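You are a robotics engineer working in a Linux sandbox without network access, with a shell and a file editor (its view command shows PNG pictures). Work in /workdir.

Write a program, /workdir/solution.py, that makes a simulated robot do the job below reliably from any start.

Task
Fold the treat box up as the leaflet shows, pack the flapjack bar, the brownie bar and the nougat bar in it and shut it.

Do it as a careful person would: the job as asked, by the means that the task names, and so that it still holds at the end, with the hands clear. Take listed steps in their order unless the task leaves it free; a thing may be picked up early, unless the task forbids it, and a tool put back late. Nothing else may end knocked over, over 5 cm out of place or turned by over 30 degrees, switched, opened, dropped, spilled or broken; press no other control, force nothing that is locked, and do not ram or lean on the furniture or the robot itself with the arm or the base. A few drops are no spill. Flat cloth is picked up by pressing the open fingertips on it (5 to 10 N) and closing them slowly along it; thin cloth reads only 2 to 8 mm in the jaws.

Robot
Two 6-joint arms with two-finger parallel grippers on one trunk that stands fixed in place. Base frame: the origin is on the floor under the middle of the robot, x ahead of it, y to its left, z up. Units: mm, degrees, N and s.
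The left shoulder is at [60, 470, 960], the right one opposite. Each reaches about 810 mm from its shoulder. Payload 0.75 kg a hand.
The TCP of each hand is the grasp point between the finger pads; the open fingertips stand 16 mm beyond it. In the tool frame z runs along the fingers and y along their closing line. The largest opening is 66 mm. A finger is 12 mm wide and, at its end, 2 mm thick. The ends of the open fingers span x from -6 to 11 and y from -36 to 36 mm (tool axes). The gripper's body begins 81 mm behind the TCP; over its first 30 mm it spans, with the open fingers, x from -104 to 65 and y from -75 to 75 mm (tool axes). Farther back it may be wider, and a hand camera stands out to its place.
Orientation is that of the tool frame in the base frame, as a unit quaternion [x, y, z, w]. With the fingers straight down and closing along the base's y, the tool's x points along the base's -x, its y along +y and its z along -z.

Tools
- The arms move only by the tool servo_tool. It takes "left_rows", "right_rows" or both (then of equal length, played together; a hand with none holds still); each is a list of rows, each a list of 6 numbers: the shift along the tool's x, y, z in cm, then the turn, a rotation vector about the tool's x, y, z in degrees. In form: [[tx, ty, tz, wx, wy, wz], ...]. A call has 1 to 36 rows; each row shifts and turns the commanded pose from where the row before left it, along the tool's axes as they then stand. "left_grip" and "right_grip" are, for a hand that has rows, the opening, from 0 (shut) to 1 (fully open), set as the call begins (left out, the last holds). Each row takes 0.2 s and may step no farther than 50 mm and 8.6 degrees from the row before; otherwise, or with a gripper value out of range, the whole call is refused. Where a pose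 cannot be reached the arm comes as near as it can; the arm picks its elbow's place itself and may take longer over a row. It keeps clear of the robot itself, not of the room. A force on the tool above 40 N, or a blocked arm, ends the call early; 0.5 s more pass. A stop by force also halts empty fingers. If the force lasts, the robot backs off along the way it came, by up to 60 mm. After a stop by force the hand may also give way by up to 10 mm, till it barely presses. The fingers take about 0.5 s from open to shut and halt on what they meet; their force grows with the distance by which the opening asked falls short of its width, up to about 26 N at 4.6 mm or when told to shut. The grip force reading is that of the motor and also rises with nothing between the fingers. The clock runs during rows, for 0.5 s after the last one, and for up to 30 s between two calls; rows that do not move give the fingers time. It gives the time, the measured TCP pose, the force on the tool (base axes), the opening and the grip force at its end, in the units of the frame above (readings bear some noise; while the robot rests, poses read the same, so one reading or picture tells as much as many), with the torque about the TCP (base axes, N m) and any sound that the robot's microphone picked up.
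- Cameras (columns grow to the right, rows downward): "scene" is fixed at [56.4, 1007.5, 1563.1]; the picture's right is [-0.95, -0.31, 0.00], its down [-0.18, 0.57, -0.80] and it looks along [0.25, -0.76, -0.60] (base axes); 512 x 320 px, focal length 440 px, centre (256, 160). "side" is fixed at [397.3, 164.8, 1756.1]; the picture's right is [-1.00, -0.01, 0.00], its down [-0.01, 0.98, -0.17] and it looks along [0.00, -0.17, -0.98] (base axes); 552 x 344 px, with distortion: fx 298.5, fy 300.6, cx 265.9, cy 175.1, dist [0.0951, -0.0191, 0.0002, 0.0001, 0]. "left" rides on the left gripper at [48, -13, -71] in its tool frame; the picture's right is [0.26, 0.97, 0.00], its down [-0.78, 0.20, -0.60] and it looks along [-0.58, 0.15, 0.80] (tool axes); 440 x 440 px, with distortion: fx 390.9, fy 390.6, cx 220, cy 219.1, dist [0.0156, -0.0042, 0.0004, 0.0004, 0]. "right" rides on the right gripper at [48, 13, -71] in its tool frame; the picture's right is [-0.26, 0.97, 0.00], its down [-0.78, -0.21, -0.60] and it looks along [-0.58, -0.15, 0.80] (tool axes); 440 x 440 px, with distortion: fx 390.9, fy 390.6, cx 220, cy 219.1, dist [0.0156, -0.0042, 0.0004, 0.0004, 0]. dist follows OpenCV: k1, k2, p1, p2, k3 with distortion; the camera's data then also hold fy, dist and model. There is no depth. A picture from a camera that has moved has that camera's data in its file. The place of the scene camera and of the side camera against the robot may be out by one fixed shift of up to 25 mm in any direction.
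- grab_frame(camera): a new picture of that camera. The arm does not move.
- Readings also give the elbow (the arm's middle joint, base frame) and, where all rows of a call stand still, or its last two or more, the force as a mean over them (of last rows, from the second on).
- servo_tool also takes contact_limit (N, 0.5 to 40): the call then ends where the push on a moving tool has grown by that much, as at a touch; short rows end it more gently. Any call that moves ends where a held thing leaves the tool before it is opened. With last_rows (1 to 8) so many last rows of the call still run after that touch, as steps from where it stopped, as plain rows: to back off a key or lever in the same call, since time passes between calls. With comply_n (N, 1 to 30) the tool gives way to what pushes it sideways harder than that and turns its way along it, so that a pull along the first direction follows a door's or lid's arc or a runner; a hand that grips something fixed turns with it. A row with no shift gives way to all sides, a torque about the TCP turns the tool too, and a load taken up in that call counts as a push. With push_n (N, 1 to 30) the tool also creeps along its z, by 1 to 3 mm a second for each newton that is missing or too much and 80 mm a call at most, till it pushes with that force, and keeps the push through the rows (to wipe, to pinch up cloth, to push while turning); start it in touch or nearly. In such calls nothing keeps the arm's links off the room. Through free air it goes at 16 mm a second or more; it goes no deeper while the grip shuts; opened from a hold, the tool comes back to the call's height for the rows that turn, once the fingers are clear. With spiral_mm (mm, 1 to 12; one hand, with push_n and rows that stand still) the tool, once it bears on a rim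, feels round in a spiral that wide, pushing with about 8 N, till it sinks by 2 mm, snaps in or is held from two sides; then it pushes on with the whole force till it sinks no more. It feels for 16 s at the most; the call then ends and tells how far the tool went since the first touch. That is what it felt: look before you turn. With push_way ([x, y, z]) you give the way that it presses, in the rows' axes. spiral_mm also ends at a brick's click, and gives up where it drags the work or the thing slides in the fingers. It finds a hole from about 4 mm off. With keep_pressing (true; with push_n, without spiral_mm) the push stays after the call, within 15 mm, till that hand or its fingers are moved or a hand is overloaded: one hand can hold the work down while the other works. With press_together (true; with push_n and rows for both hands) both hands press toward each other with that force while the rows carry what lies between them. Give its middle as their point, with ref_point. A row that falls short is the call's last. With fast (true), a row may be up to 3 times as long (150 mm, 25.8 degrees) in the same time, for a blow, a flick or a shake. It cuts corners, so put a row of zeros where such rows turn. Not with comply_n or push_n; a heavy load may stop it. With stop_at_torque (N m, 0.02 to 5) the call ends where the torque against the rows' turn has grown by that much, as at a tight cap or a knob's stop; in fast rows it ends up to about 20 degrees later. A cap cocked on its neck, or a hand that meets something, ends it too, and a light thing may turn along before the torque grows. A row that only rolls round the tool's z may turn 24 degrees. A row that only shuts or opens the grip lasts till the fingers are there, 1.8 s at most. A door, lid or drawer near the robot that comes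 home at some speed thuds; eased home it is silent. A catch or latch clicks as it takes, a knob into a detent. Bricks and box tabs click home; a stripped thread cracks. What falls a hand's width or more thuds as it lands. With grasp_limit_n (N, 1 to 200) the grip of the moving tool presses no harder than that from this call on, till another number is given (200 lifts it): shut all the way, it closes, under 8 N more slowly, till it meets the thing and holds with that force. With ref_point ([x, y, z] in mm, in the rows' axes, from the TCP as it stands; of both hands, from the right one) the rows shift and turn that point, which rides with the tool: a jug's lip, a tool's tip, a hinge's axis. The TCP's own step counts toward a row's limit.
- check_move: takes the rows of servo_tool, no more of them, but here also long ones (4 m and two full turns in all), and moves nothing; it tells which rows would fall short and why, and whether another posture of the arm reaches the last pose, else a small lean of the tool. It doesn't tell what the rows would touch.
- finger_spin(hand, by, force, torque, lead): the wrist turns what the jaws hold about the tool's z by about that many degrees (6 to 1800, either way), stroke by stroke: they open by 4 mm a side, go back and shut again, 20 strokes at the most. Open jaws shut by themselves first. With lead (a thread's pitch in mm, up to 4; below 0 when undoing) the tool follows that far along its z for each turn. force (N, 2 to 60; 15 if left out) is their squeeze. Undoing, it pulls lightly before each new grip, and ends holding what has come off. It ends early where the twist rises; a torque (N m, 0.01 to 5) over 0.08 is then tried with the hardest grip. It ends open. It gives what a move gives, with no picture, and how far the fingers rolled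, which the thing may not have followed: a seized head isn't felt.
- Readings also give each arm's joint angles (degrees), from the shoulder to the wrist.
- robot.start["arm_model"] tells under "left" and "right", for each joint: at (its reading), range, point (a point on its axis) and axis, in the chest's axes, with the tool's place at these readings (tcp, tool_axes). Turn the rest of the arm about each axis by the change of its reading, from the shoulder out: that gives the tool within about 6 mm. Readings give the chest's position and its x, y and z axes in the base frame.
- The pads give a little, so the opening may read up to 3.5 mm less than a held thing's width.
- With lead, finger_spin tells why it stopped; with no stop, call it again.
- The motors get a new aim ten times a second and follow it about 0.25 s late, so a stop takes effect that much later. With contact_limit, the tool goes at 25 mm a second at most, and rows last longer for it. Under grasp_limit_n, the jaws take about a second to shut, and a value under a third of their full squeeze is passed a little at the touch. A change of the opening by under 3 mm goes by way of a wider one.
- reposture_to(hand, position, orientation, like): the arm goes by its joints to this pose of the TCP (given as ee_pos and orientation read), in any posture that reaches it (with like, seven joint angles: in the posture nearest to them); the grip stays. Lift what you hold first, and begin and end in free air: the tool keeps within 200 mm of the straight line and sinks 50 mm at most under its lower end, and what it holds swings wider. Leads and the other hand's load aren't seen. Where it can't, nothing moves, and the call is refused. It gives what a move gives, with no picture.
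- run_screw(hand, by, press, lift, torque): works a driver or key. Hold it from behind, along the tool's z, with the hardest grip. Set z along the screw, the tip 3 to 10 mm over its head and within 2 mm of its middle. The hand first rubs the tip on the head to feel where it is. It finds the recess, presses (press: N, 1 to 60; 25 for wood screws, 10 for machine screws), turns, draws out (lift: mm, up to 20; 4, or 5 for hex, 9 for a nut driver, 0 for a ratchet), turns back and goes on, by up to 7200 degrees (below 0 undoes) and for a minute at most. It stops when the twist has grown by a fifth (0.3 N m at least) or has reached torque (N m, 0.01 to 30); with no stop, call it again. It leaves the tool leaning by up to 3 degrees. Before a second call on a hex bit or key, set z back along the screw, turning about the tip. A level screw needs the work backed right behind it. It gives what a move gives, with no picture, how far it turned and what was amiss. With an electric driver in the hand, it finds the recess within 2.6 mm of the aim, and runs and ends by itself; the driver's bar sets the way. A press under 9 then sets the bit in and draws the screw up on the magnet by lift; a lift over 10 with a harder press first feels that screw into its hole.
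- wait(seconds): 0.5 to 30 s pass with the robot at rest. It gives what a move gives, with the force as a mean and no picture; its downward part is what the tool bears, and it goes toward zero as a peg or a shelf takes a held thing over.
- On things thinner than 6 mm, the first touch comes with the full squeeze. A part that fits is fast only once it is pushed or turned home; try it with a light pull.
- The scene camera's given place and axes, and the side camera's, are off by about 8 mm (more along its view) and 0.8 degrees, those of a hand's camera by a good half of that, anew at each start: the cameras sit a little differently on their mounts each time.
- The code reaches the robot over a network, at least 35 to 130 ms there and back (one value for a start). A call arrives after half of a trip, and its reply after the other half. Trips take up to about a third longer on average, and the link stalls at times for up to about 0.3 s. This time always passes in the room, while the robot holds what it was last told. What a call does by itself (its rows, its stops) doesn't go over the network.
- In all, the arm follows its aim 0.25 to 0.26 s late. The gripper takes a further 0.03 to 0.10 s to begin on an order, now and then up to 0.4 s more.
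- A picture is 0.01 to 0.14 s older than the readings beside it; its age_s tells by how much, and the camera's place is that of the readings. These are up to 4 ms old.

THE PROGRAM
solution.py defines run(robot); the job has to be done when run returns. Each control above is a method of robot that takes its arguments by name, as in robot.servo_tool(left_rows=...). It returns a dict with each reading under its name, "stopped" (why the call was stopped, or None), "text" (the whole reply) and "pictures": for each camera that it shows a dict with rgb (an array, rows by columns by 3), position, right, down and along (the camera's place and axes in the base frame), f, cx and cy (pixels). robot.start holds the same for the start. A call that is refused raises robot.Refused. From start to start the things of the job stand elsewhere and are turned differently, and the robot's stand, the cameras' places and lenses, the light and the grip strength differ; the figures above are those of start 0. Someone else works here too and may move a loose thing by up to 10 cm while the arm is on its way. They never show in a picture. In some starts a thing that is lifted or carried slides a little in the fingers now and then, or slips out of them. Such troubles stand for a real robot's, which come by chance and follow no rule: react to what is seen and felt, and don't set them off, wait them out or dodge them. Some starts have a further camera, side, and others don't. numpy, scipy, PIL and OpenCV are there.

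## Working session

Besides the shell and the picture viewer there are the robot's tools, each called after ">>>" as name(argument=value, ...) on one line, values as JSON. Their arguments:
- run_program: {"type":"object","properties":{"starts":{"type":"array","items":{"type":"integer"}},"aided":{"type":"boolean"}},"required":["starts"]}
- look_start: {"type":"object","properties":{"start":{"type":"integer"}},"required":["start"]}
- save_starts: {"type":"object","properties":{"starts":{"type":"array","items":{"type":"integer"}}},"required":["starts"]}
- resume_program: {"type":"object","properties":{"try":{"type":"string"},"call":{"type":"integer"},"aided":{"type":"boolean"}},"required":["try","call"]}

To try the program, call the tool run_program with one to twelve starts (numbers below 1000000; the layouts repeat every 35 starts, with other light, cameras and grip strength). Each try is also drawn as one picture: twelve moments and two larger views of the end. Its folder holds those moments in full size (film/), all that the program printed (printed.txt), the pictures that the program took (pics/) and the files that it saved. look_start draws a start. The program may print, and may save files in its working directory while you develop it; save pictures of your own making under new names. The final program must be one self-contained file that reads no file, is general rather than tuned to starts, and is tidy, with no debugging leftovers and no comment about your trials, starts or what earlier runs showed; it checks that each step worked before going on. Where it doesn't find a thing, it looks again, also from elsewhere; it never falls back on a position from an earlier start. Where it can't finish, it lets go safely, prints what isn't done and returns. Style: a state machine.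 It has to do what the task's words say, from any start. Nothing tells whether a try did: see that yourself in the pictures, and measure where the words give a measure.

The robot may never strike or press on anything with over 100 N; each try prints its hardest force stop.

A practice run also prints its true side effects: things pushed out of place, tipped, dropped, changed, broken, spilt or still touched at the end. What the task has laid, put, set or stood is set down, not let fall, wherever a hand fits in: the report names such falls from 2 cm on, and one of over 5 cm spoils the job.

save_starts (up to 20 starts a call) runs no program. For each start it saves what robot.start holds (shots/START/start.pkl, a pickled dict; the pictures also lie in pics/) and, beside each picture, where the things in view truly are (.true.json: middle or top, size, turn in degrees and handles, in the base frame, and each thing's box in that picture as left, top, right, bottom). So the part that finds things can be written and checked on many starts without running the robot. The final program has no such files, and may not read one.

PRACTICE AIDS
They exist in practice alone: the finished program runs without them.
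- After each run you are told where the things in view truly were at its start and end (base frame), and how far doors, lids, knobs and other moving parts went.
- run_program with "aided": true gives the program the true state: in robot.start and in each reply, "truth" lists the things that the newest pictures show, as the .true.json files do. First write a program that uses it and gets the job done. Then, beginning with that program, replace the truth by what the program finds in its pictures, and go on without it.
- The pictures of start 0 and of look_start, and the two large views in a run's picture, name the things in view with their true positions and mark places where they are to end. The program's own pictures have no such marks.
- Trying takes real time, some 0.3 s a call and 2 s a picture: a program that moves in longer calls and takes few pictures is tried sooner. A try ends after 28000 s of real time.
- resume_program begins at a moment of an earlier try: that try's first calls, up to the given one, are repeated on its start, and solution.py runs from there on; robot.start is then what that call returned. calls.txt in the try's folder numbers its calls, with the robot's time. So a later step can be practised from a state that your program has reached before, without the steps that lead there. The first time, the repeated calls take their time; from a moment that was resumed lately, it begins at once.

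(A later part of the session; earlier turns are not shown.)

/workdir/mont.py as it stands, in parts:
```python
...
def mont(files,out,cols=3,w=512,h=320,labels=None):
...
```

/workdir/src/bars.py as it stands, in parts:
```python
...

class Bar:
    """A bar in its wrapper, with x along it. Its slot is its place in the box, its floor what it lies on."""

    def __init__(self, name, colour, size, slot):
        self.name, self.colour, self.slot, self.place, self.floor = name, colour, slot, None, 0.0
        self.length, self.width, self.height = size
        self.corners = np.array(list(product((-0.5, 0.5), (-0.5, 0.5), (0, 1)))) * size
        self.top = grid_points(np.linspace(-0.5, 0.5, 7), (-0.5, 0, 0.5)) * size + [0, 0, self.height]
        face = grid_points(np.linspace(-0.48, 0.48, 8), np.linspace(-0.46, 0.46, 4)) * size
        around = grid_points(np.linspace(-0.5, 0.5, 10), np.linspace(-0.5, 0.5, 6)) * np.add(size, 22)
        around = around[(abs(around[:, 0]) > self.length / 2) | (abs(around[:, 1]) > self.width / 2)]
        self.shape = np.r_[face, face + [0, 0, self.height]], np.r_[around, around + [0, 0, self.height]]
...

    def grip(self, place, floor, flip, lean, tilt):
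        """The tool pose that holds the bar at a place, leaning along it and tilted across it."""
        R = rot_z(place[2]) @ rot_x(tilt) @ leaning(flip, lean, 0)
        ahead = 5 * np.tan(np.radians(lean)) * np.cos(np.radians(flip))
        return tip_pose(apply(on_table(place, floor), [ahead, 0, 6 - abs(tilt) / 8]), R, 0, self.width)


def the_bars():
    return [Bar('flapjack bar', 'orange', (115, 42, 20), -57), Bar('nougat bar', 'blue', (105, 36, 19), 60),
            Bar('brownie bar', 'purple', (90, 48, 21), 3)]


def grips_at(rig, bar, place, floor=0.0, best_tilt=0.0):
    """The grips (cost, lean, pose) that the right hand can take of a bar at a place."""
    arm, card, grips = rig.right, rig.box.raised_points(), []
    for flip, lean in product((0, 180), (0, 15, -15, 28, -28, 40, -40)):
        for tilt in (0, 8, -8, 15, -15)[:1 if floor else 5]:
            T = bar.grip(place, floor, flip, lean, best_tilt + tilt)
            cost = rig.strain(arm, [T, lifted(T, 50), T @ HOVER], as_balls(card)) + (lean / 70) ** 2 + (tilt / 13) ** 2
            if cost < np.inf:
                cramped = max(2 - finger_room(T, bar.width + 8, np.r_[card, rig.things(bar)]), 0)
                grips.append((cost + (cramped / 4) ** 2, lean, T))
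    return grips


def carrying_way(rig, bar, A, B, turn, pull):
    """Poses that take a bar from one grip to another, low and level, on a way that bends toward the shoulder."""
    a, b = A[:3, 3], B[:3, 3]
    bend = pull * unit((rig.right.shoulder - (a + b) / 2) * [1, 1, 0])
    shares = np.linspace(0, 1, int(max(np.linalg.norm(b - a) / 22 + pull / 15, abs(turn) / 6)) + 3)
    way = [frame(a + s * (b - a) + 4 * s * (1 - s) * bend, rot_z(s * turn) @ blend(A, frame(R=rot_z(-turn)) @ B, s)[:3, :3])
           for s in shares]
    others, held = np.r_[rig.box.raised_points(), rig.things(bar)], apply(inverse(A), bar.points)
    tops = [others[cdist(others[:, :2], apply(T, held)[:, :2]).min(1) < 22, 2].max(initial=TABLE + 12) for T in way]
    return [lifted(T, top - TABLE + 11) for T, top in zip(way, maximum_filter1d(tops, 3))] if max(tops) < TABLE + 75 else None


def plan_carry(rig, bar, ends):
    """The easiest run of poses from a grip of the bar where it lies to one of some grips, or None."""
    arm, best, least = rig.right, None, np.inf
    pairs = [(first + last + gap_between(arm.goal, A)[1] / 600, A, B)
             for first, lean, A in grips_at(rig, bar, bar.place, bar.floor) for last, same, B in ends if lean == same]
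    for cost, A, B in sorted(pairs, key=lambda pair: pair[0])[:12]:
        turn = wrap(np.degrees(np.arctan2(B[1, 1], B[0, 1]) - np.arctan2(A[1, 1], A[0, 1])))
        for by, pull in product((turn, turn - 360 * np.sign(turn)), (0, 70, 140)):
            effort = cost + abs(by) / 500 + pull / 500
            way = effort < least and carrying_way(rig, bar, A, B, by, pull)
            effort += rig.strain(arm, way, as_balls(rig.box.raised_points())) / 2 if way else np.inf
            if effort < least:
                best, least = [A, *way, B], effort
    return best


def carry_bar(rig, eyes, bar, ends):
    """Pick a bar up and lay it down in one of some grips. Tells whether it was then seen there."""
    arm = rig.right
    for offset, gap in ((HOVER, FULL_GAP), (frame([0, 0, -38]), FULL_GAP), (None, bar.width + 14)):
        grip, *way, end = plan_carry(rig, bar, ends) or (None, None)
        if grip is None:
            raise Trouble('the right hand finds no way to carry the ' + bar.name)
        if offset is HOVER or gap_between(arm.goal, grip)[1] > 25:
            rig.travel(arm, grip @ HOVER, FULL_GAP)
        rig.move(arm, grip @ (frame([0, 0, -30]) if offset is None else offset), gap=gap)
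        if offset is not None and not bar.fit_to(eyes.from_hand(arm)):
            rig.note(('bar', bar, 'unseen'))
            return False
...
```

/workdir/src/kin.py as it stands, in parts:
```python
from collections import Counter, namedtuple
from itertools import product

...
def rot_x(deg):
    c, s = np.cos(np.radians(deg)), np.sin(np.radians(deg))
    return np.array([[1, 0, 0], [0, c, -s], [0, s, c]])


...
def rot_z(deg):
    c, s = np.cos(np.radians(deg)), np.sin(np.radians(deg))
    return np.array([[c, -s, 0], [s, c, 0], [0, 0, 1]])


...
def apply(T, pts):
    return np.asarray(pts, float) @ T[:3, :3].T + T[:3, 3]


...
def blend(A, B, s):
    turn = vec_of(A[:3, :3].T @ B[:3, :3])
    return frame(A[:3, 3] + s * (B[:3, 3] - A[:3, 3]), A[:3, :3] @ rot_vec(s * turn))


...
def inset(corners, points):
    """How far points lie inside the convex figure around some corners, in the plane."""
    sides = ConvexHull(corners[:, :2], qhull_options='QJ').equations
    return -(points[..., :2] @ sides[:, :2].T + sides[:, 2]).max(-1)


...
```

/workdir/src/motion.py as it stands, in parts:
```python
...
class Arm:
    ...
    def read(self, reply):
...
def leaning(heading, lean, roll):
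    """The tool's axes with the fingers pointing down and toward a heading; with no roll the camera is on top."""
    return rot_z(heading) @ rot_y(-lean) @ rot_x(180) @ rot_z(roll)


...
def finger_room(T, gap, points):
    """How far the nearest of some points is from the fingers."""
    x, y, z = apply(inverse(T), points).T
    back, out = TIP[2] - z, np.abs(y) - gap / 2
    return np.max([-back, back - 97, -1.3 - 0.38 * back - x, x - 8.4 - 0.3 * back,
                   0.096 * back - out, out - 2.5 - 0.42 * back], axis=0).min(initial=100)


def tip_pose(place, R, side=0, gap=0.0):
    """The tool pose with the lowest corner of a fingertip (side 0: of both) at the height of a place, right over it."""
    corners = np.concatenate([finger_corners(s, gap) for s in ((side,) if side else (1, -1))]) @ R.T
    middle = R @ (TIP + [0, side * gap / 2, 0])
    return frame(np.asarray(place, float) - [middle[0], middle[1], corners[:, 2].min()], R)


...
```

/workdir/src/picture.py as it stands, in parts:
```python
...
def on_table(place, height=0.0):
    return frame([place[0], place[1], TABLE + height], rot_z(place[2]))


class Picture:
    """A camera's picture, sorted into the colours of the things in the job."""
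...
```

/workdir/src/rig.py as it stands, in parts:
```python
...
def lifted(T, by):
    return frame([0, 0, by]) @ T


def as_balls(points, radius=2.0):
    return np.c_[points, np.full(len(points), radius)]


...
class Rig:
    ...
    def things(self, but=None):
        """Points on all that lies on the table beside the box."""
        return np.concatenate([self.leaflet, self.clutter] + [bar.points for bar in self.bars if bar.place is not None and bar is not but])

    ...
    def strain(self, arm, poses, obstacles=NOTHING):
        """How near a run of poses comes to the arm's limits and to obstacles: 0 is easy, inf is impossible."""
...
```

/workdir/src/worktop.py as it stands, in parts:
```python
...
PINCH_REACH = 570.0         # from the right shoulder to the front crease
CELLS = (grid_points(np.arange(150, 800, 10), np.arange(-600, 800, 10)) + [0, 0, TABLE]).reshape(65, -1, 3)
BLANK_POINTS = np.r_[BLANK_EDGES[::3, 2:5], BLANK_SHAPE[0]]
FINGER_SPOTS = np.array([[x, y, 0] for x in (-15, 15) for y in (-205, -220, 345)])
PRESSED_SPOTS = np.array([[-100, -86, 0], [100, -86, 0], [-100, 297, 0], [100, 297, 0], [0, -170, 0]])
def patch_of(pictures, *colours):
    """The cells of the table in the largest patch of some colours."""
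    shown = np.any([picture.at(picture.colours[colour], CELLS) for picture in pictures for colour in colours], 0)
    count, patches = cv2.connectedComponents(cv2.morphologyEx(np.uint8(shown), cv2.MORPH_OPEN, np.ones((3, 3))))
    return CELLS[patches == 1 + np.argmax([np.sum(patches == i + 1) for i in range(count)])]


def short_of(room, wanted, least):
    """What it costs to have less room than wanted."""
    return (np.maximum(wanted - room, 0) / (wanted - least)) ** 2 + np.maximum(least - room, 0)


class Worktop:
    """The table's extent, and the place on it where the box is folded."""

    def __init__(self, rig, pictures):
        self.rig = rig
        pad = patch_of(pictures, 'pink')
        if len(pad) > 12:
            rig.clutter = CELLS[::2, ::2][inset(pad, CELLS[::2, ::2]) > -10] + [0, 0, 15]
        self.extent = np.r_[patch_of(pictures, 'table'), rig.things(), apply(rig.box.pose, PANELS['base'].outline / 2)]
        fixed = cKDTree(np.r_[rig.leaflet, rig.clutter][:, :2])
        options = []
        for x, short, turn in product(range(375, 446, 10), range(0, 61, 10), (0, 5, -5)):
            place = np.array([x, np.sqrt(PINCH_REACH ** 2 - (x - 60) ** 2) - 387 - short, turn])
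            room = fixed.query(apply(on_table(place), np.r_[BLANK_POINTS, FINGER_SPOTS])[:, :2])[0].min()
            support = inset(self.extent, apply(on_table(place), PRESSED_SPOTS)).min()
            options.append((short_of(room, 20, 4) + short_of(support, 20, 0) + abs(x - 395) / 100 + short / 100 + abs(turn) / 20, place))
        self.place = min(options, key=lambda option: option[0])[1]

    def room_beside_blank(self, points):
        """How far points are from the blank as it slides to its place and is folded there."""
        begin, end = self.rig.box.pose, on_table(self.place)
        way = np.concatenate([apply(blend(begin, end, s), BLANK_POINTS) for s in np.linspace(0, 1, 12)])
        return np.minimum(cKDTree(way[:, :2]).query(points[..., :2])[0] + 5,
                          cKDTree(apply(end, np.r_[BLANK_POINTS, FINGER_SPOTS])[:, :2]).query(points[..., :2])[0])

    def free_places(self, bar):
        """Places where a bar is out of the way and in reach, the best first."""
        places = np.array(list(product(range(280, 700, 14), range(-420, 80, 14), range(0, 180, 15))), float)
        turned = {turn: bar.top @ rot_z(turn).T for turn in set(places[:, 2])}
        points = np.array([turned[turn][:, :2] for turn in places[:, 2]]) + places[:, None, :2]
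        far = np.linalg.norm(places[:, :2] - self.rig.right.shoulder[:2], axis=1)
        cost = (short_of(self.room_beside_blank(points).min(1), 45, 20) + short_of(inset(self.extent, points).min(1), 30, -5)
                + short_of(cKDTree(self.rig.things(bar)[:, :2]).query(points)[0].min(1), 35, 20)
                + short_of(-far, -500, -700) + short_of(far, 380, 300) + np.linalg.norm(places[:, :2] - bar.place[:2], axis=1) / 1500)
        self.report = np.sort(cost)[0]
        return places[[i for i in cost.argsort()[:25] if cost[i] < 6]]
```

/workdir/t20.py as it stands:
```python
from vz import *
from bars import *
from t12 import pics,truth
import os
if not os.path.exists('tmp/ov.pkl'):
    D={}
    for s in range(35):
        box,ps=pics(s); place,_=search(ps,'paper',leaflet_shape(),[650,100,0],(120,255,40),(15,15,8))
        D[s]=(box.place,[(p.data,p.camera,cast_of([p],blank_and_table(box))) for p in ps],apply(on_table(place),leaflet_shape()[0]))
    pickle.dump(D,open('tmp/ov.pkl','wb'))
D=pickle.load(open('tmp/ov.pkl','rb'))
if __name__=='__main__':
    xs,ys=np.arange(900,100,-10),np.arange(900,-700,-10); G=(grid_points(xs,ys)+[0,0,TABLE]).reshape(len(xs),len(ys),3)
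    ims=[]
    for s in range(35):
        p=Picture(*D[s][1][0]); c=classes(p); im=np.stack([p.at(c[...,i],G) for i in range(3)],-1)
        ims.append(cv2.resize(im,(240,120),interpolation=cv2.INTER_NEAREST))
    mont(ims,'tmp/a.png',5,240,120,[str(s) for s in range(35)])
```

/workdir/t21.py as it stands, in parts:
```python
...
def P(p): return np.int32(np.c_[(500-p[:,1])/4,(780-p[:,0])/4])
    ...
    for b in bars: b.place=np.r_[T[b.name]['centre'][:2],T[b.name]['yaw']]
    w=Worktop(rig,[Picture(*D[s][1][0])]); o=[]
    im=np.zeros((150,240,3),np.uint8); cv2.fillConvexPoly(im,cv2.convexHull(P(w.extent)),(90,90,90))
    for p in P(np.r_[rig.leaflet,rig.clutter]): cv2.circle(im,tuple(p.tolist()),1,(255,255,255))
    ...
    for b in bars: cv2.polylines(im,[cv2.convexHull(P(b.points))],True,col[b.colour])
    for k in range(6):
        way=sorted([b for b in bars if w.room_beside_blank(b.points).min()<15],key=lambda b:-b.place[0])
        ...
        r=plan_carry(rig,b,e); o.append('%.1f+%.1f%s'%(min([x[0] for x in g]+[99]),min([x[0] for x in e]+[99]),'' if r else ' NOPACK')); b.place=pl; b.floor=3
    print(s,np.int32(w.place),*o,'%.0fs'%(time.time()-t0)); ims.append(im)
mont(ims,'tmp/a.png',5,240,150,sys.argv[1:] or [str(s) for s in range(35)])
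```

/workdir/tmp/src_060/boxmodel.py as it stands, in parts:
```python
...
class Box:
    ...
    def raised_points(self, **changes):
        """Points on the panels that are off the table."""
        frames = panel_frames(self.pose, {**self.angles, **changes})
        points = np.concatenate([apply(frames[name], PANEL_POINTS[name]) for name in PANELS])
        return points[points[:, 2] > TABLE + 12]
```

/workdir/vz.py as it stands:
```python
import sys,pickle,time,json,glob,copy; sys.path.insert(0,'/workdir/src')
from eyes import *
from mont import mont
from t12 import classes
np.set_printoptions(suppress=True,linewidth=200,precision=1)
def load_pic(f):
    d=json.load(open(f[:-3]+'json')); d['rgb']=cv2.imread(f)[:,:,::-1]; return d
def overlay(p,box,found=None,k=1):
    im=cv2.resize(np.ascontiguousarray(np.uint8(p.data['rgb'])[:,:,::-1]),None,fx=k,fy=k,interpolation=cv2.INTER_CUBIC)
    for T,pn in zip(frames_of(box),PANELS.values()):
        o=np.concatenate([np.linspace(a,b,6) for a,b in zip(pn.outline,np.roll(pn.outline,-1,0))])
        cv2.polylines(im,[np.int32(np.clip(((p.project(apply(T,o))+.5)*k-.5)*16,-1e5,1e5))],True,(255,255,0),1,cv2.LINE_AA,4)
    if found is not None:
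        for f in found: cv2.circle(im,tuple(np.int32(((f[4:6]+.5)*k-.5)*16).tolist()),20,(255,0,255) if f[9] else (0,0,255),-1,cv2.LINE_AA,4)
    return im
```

View /workdir/tmp/a.png

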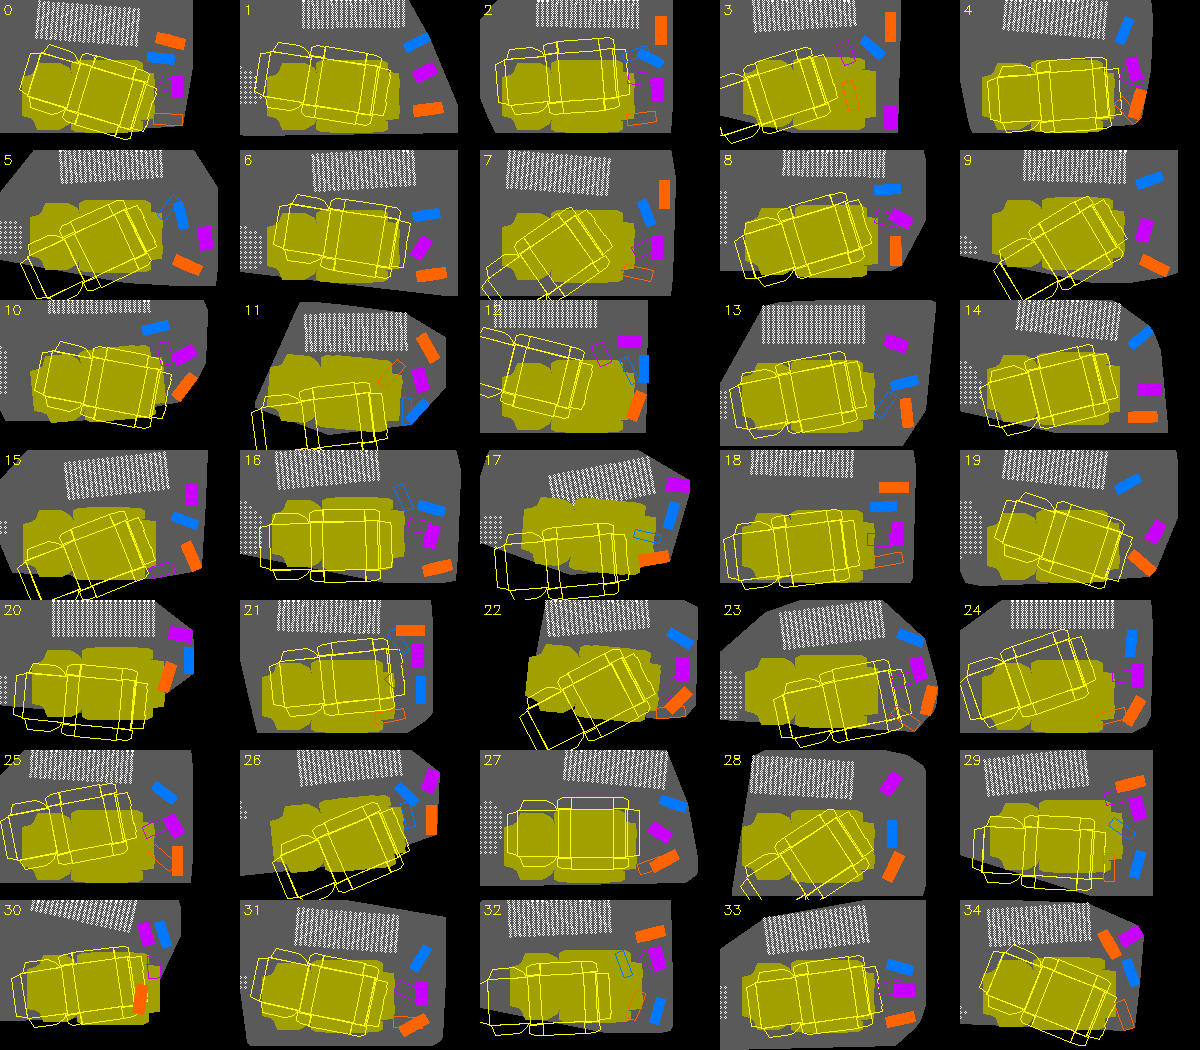

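```bash
cd /workdir && cat > ed.py <<'E'
def sub(f,a,b,n=1):
    f='/workdir/src/'+f+'.py' if '.' not in f else f
    s=open(f).read(); assert a in s,(f,a); open(f,'w').write(s.replace(a,b) if n==0 else s.replace(a,b,n))
def cut(f,a,b,new):
    "replace from a up to (not including) b; b None: to the end"
    f='/workdir/src/'+f+'.py' if '.' not in f else f
    s=open(f).read(); i=s.index(a); j=len(s) if b is None else s.index(b,i+1); open(f,'w').write(s[:i]+new+s[j:])
E
python3 - <<'E'
from ed import *
sub('kin','from itertools import product','from itertools import permutations, product')
cut('worktop','class Worktop',None,'''class Worktop:
    """The table's near and right edges, and the place on it where the box is folded."""

    def __init__(self, rig, pictures):
        self.rig = rig
        pad = patch_of(pictures, 'pink')
        if len(pad) > 12:
            rig.clutter = CELLS[::2, ::2][inset(pad, CELLS[::2, ::2]) > -10] + [0, 0, 15]
        self.fixed = cKDTree(np.r_[rig.leaflet, rig.clutter][:, :2])
        self.corner = np.sort(np.r_[bare_table(pictures), rig.things()][:, :2], axis=0)[8] - 4
        options = []
        for x, short, turn in product(range(375, 436, 10), range(0, 41, 10), (0, 5, -5)):
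            place = np.array([x, np.sqrt(PINCH_REACH ** 2 - (x - 60) ** 2) - 387 - short, turn])
            room = self.fixed.query(apply(on_table(place), BLANK_POINTS)[:, :2])[0].min()
            support = (apply(on_table(place), PRESSED_SPOTS)[:, :2] - self.corner).min()
            options.append((short_of(room, 20, 0) + short_of(support, 15, -10) + abs(x - 395) / 100 + short / 100 + abs(turn) / 20, place))
        self.place = min(options, key=lambda option: option[0])[1]

    def room_beside_blank(self, points):
        """How far points are from the blank as it slides to its place and is folded there."""
        begin, end = self.rig.box.pose, on_table(self.place)
        way = np.concatenate([apply(blend(begin, end, s), BLANK_POINTS) for s in np.linspace(0, 1, 12)])
        return np.minimum(cKDTree(way[:, :2]).query(points[..., :2])[0] + 3,
                          cKDTree(apply(end, np.r_[BLANK_POINTS, FINGER_SPOTS])[:, :2]).query(points[..., :2])[0])

    def open_places(self, bar):
        """Places where a bar is out of the blank's way and in reach, its points at each, and their costs."""
        places = np.array(list(product(np.arange(self.corner[0] + 24, 700, 12), np.arange(self.corner[1] + 24, 80, 12), range(0, 180, 15))))
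        turns = Rot.from_euler('z', places[:, 2:], degrees=True).as_matrix()[:, :2, :2]
        points = np.einsum('nij,pj->npi', turns, bar.top[:, :2]) + places[:, None, :2]
        out = places[:, :2] - self.rig.right.shoulder[:2]
        wrist = np.minimum(*[np.linalg.norm(out + s * 100 * turns[:, :, 0], axis=1) for s in (1, -1)])
        cost = (short_of(self.room_beside_blank(points).min(1), 45, IN_THE_WAY + 3) + short_of(self.fixed.query(points)[0].min(1), 50, 20)
                + short_of(((points + places[:, None, :2]) / 2 - self.corner).min((1, 2)), 45, 13)
                + short_of(-wrist, -480, -580) + short_of(wrist, 300, 220))
        best = cost.argsort()[:2500]
        return places[best], points[best], cost[best]

    def clearing_move(self, bars):
        """Which of some bars to move first, and to which places, so that there is room for them all."""
        spots, best, least = {bar: self.open_places(bar) for bar in bars}, None, np.inf
        for order, bias in product(permutations(bars), ((0, 0), (-1, 1), (1, 1), (-1, 0), (-1, -1))):
            lying, moves, total = {bar: bar.points[:, :2] for bar in self.rig.bars}, [], 0
            for bar in order:
                places, points, cost = spots[bar]
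                others = cKDTree(np.concatenate([lying[other] for other in lying if other is not bar]))
                cost = cost + short_of(others.query(points)[0].min(1), 35, 15) + np.linalg.norm((places - bar.place)[:, :2], axis=1) / 1500
                ranks = np.argsort(cost + places[:, :2] @ bias / 60)
                lying[bar], total = points[ranks[0]], total + cost[ranks[0]]
                moves.append((bar, places[ranks[:15]]))
            if total < least:
                best, least = moves[0], total
        self.report = least
        return best
''')
cut('worktop','FINGER_SPOTS =','def short_of','''FINGER_SPOTS = np.array([[-12, -202, 0], [12, -202, 0]])
PRESSED_SPOTS = np.array([[-96, -86, 0], [-92, 240, 0], [0, -150, 0]])
IN_THE_WAY = 12.0


def cells_showing(pictures, *colours):
    shown = np.any([picture.at(picture.colours[colour], CELLS) for picture in pictures for colour in colours], 0)
    return cv2.morphologyEx(np.uint8(shown), cv2.MORPH_OPEN, np.ones((3, 3)))


def largest_patch(shown):
    count, patches = cv2.connectedComponents(shown)
    return patches == 1 + np.argmax([np.sum(patches == i + 1) for i in range(count)])


''')
sub('worktop',"pad = patch_of(pictures, 'pink')","""pad = CELLS[largest_patch(cells_showing(pictures, 'pink'))]
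        bare = CELLS[largest_patch(cells_showing(pictures, 'table', 'card', 'paper')) & (cells_showing(pictures, 'table') > 0)]""")
sub('worktop',"bare_table(pictures)","bare")
cut('bars','    def grip(','def the_bars','''    def grip(self, place, floor, flip, lean, tilt, skew):
        """The tool pose that holds the bar at a place, leaning along it and tilted across it."""
        R = rot_z(place[2] + skew) @ rot_x(tilt) @ leaning(flip, lean, 0)
        spot = apply(on_table(place, floor), [0, 0, 6 - abs(tilt) / 8]) + 6 * R[:, 2] * [1, 1, 0]
        return tip_pose(spot, R, 0, self.width)


''')
cut('bars','def grips_at','def carrying_way','''def grips_at(rig, bar, place, floor=0.0, slants=SQUARE):
    """The grips (cost, lean, pose) that the right hand can take of a bar at a place."""
    arm, card, grips = rig.right, rig.box.raised_points(), []
    for flip, lean, (tilt, skew) in product((0, 180), (0, 15, -15, 28, -28, 40, -40, 50, -50), slants):
        T = bar.grip(place, floor, flip, lean, tilt, skew * (FULL_GAP + 4 - bar.width))
        cost = rig.strain(arm, [T, lifted(T, 50), T @ HOVER], as_balls(card)) + (lean / 70) ** 2 + (tilt / 13) ** 2 + 3 * abs(skew)
        if cost < np.inf:
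            cramped = max(2 - finger_room(T, bar.width + 8, np.r_[card, rig.things(bar)]), 0)
            grips.append((cost + (cramped / 4) ** 2, lean, T))
    return grips


''')
sub('bars','\n\n\nclass Bar','''
SQUARE = [(0, 0), (8, 0), (-8, 0)]      # slants of a grip: its tilt, and its share of the skew that the open jaws allow
SLANTED = list(product((0, 8, -8, 15, -15), (0, 0.5, -0.5, 1, -1)))


class Bar''')
sub('bars','def plan_carry(rig, bar, ends):','def plan_carry(rig, bar, ends, slants):')
sub('bars','bar.place, bar.floor) for last','bar.place, bar.floor, slants) for last')
sub('bars','def carry_bar(rig, eyes, bar, ends):','def carry_bar(rig, eyes, bar, ends, slants):')
sub('bars','plan_carry(rig, bar, ends) or','plan_carry(rig, bar, ends, slants) or')
cut('t21.py','    for k in range(6)','    print(s','''    def stage(way):
        b,places=w.clearing_move(way)
        for i,pl in enumerate(places):
            if plan_carry(rig,b,grips_at(rig,b,pl),SLANTED): c=min(g[0] for g in grips_at(rig,b,b.place,0,SLANTED)); b.place=pl; o.append('%s#%d/%.1f/%.1f'%(b.name[0],i,w.report,c)); return 1
        o.append('NOPLACE %s %.1f'%(b.name[0],w.report))
    for k in range(4):
        way=[b for b in bars if w.room_beside_blank(b.points).min()<IN_THE_WAY]
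        if not way or not stage(way): break
    for b in bars: cv2.fillConvexPoly(im,cv2.convexHull(P(b.points)),col[b.colour])
    box.place=w.place+[0,-45,0]; box.angles={k:90. for k in CREASES}; box.angles.update({'back wall':41,'lid':5,'lid flap':58}); o.append('|')
    for b in bars:
        pl=np.r_[apply(box.pose,[b.slot,8,0])[:2],box.place[2]+90]
        e=grips_at(rig,b,pl,CARD,[(-b.slot/10,0)])
        r=plan_carry(rig,b,e,SQUARE) or (stage([b]) and plan_carry(rig,b,e,SQUARE)); g=grips_at(rig,b,b.place)
        o.append('%.1f+%.1f%s'%(min([x[0] for x in g]+[99]),min([x[0] for x in e]+[99]),'' if r else ' NOPACK')); b.place=pl; b.floor=3
''')
sub('t21.py','cv2.convexHull(P(w.extent))','P(np.array([w.corner,[800,w.corner[1]],[800,600],[w.corner[0],600]]))')
sub('t21.py','np.int32(w.place),','np.int32(w.corner),np.int32(w.place),')
E
python3 t21.py
```

```text
0 [ 246 -274] [395  74   0] f#0/0.0/0.0 | 0.0+0.9 0.0+1.6 0.0+0.0 1s
1 [ 246 -374] [395  64   0] | 0.0+0.6 0.5+1.0 0.0+0.0 0s
2 [ 246 -274] [395  74   0] b#0/0.2/0.0 f#0/0.1/0.0 n#0/0.1/0.5 | 0.0+0.9 0.0+1.6 0.0+0.0 3s
3 [ 246 -224] [395  74   0] b#0/0.9/0.7 f#0/0.5/0.0 | 0.0+0.9 0.2+1.6 0.0+0.0 2s
4 [ 246 -264] [395  74   0] f#0/0.1/0.0 b#0/0.0/0.0 | 0.0+0.9 n#0/0.1/1.3 0.0+1.6 0.0+0.0 2s
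5 [ 166 -374] [395  64   0] | 0.0+0.6 0.0+1.0 0.0+0.0 0s
6 [ 186 -374] [395  64   0] | 0.0+0.6 0.0+1.0 0.0+0.0 0s
7 [ 196 -274] [395  74   0] f#0/0.1/0.0 b#0/0.0/0.0 | 0.0+0.9 0.0+1.6 0.0+0.0 2s
8 [ 296 -324] [405  66   0] b#0/0.0/0.0 | 0.0+0.9 0.7+1.6 0.0+0.0 1s
9 [ 246 -374] [395  74   0] | 0.0+0.9 n#0/0.0/1.5 0.0+1.6 0.0+0.0 1s
10 [ 296 -324] [405  66   0] b#0/0.0/0.0 | 0.0+0.9 n#0/0.2/5.4 0.0+1.6 0.0+0.0 1s
11 [ 176 -594] [395  74   0] f#0/0.1/0.0 | 0.0+0.9 0.0+1.6 0.0+0.0 1s
12 [ 246 -164] [395  74   0] n#0/12.8/0.0 b#0/12.0/0.8 f#0/9.8/0.0 | 0.2+0.9 0.0+1.6 0.5+0.0 3s
13 [ 196 -344] [395  74   0] n#0/0.1/0.0 | 0.0+0.9 0.0+1.6 0.0+0.0 1s
14 [ 246 -324] [395  64   0] | 0.0+0.6 0.6+1.0 0.0+0.0 0s
15 [ 256 -324] [395  74   0] b#0/0.2/0.0 | 0.0+0.9 0.0+1.6 0.0+0.0 1s
16 [ 246 -374] [395  64   0] | 0.0+0.6 0.0+1.0 0.0+0.0 0s
17 [ 196 -310] [385  71   0] n#0/0.0/0.0 | 0.0+0.6 0.0+1.0 0.4+0.0 1s
18 [ 246 -274] [395  74   0] f#0/0.1/0.0 b#0/0.1/0.0 | 0.0+0.9 0.0+1.6 0.0+0.0 2s
19 [ 246 -374] [395  64   0] | 0.0+0.6 n#0/0.1/3.8 0.0+1.0 0.0+0.0 1s
20 [ 236 -270] [395  74   0] | 0.0+0.9 0.0+1.6 0.5+0.0 0s
21 [ 246 -274] [395  74   0] f#0/0.3/0.0 b#0/0.3/0.0 n#0/0.1/0.2 | 0.0+0.9 0.0+1.6 0.0+0.0 3s
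22 [ 246 -374] [395  74   0] | 0.0+0.9 0.0+1.6 0.0+0.0 0s
23 [ 176 -364] [395  64   0] f#0/0.2/0.0 b#0/0.1/0.0 | 0.0+0.6 0.0+1.0 0.0+0.0 2s
24 [ 246 -264] [395  74   0] f#0/0.1/0.0 b#0/0.0/0.0 | 0.0+0.9 0.1+1.6 0.0+0.0 2s
25 [ 246 -274] [395  74   0] f#0/0.1/0.0 b#0/0.1/0.0 | 0.0+0.9 0.2+1.6 0.0+0.0 2s
26 [ 146 -324] [395  74   0] | 0.0+0.9 0.0+1.6 0.2+0.0 0s
27 [ 236 -364] [395  64   0] f#0/0.0/0.0 | 0.0+0.6 0.0+1.0 0.0+0.0 1s
28 [ 196 -424] [395  74   0] | 0.0+0.9 0.0+1.6 1.1+0.0 0s
29 [ 196 -274] [395  74   0] f#0/0.1/0.0 n#0/0.0/0.0 | 0.0+0.9 0.0+1.6 0.9+0.0 2s
30 [ 296 -224] [405  66   0] f#0/1.0/0.0 b#0/0.3/0.0 | 0.0+0.9 0.2+1.6 0.0+0.0 2s
31 [ 196 -374] [395  74   0] b#0/0.0/0.0 f#0/0.0/0.0 | 0.0+0.9 0.0+1.6 0.0+0.0 2s
32 [ 246 -274] [395  74   0] f#0/0.4/0.0 n#0/0.4/0.0 | 0.0+0.9 0.1+1.6 0.0+0.0 2s
33 [ 176 -324] [395  74   0] b#0/0.0/0.0 | 0.0+0.9 0.0+1.6 0.0+0.0 1s
34 [ 186 -314] [395  74   0] f#0/0.0/0.0 | 0.0+0.9 0.0+1.6 b#0/0.0/1.9 0.0+0.0 1s
```

```bash
cd /workdir && python3 - <<'E'
from ed import *
sub('worktop',"""
        bare = CELLS[largest_patch(cells_showing(pictures, 'table', 'card', 'paper')) & (cells_showing(pictures, 'table') > 0)]""","")
sub('worktop',"self.corner = np.sort(np.r_[bare, rig.things()][:, :2], axis=0)[8] - 4","self.corner = np.minimum(np.max([table_corner(picture) for picture in pictures], 0), rig.things()[:, :2].min(0))")
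cut('worktop','def cells_showing','def short_of','''def largest_patch(shown):
    count, patches = cv2.connectedComponents(cv2.morphologyEx(np.uint8(shown), cv2.MORPH_OPEN, np.ones((3, 3))))
    return patches == 1 + np.argmax([np.sum(patches == i + 1) for i in range(count)])


def table_corner(picture):
    """The least x and y at which a picture shows the table, which stands square to the robot."""
    shown = {colour: picture.at(mask, CELLS) for colour, mask in picture.colours.items()}
    light = picture.at(picture.light, CELLS)
    bare = shown['table'] & (light > np.percentile(light[shown['table']], 70) - 0.35)
    covered = cv2.dilate(np.uint8(np.any([shown[colour] for colour in ('card', *WRAPPERS)], 0)), np.ones((3, 3)))
    return np.sort(CELLS[largest_patch(bare | covered) & bare, :2], axis=0)[8] - 4


''')
sub('worktop',"largest_patch(cells_showing(pictures, 'pink'))","largest_patch(np.any([picture.at(picture.colours['pink'], CELLS) for picture in pictures], 0))")
sub('t21.py',"[Picture(*D[s][1][0])]","[Picture(*D[s][1][0])]")
sub('t21.py',"mont(ims,'tmp/a.png',5,240,150","mont(ims,'tmp/a.png',2,480,300")
E
python3 t21.py 12 30; python3 - <<'E'
import sys; sys.argv=['']
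from t20 import *
from worktop import *
print(' '.join('%d:%s%s'%(s,*[np.int32(table_corner(Picture(*p))) for p in D[s][1]]) for s in range(35)))
E
```

```text
12 [ 246 -164] [395  74   0] n#0/12.7/0.0 f#0/11.8/0.0 b#0/9.6/0.8 b#0/9.4/0.1 | 0.5+0.9 0.0+1.6 0.1+0.0 4s
30 [ 296 -264] [405  66   0] b#0/0.1/0.0 f#0/0.1/0.0 | 0.0+0.9 0.2+1.6 0.0+0.0 2s
0:[ 246 -264][ 246 -264] 1:[ 246 -334][ 246 -364] 2:[ 246 -264][ 246 -264] 3:[ 246 -214][ 246 -224] 4:[ 246 -264][ 246 -264] 5:[ 246 -364][ 246 -374] 6:[ 186 -364][ 196 -364] 7:[ 196 -264][ 196 -264] 8:[ 296 -314][ 296 -314] 9:[ 246 -374][ 246 -364] 10:[ 296 -314][ 296 -314] 11:[ 196 -594][ 206 -374] 12:[ 246 -164][ 246 -164] 13:[ 196 -344][ 196 -314] 14:[ 246 -314][ 246 -364] 15:[ 206 -314][ 196 -304] 16:[ 246 -364][ 246 -364] 17:[ 196 -134][ 196 -364] 18:[ 246 -274][ 246 -264] 19:[ 246 -364][ 236 -364] 20:[ 246 -254][ 246 -314] 21:[ 246 -264][ 246 -264] 22:[ 246 -364][ 246 -364] 23:[ 196 -354][ 186 -364] 24:[ 246 -264][ 246 -274] 25:[ 246 -264][ 246 -264] 26:[ 246 -314][ 246 -254] 27:[ 246 -354][ 246 -364] 28:[ 206 -424][ 196 -314] 29:[ 196 -274][ 196 -264] 30:[ 296 -264][ 296 -154] 31:[ 196 -374][ 196 -314] 32:[ 246 -264][ 246 -264] 33:[ 196 -154][ 196 -314] 34:[ 196 -294][ 196 -314]
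```

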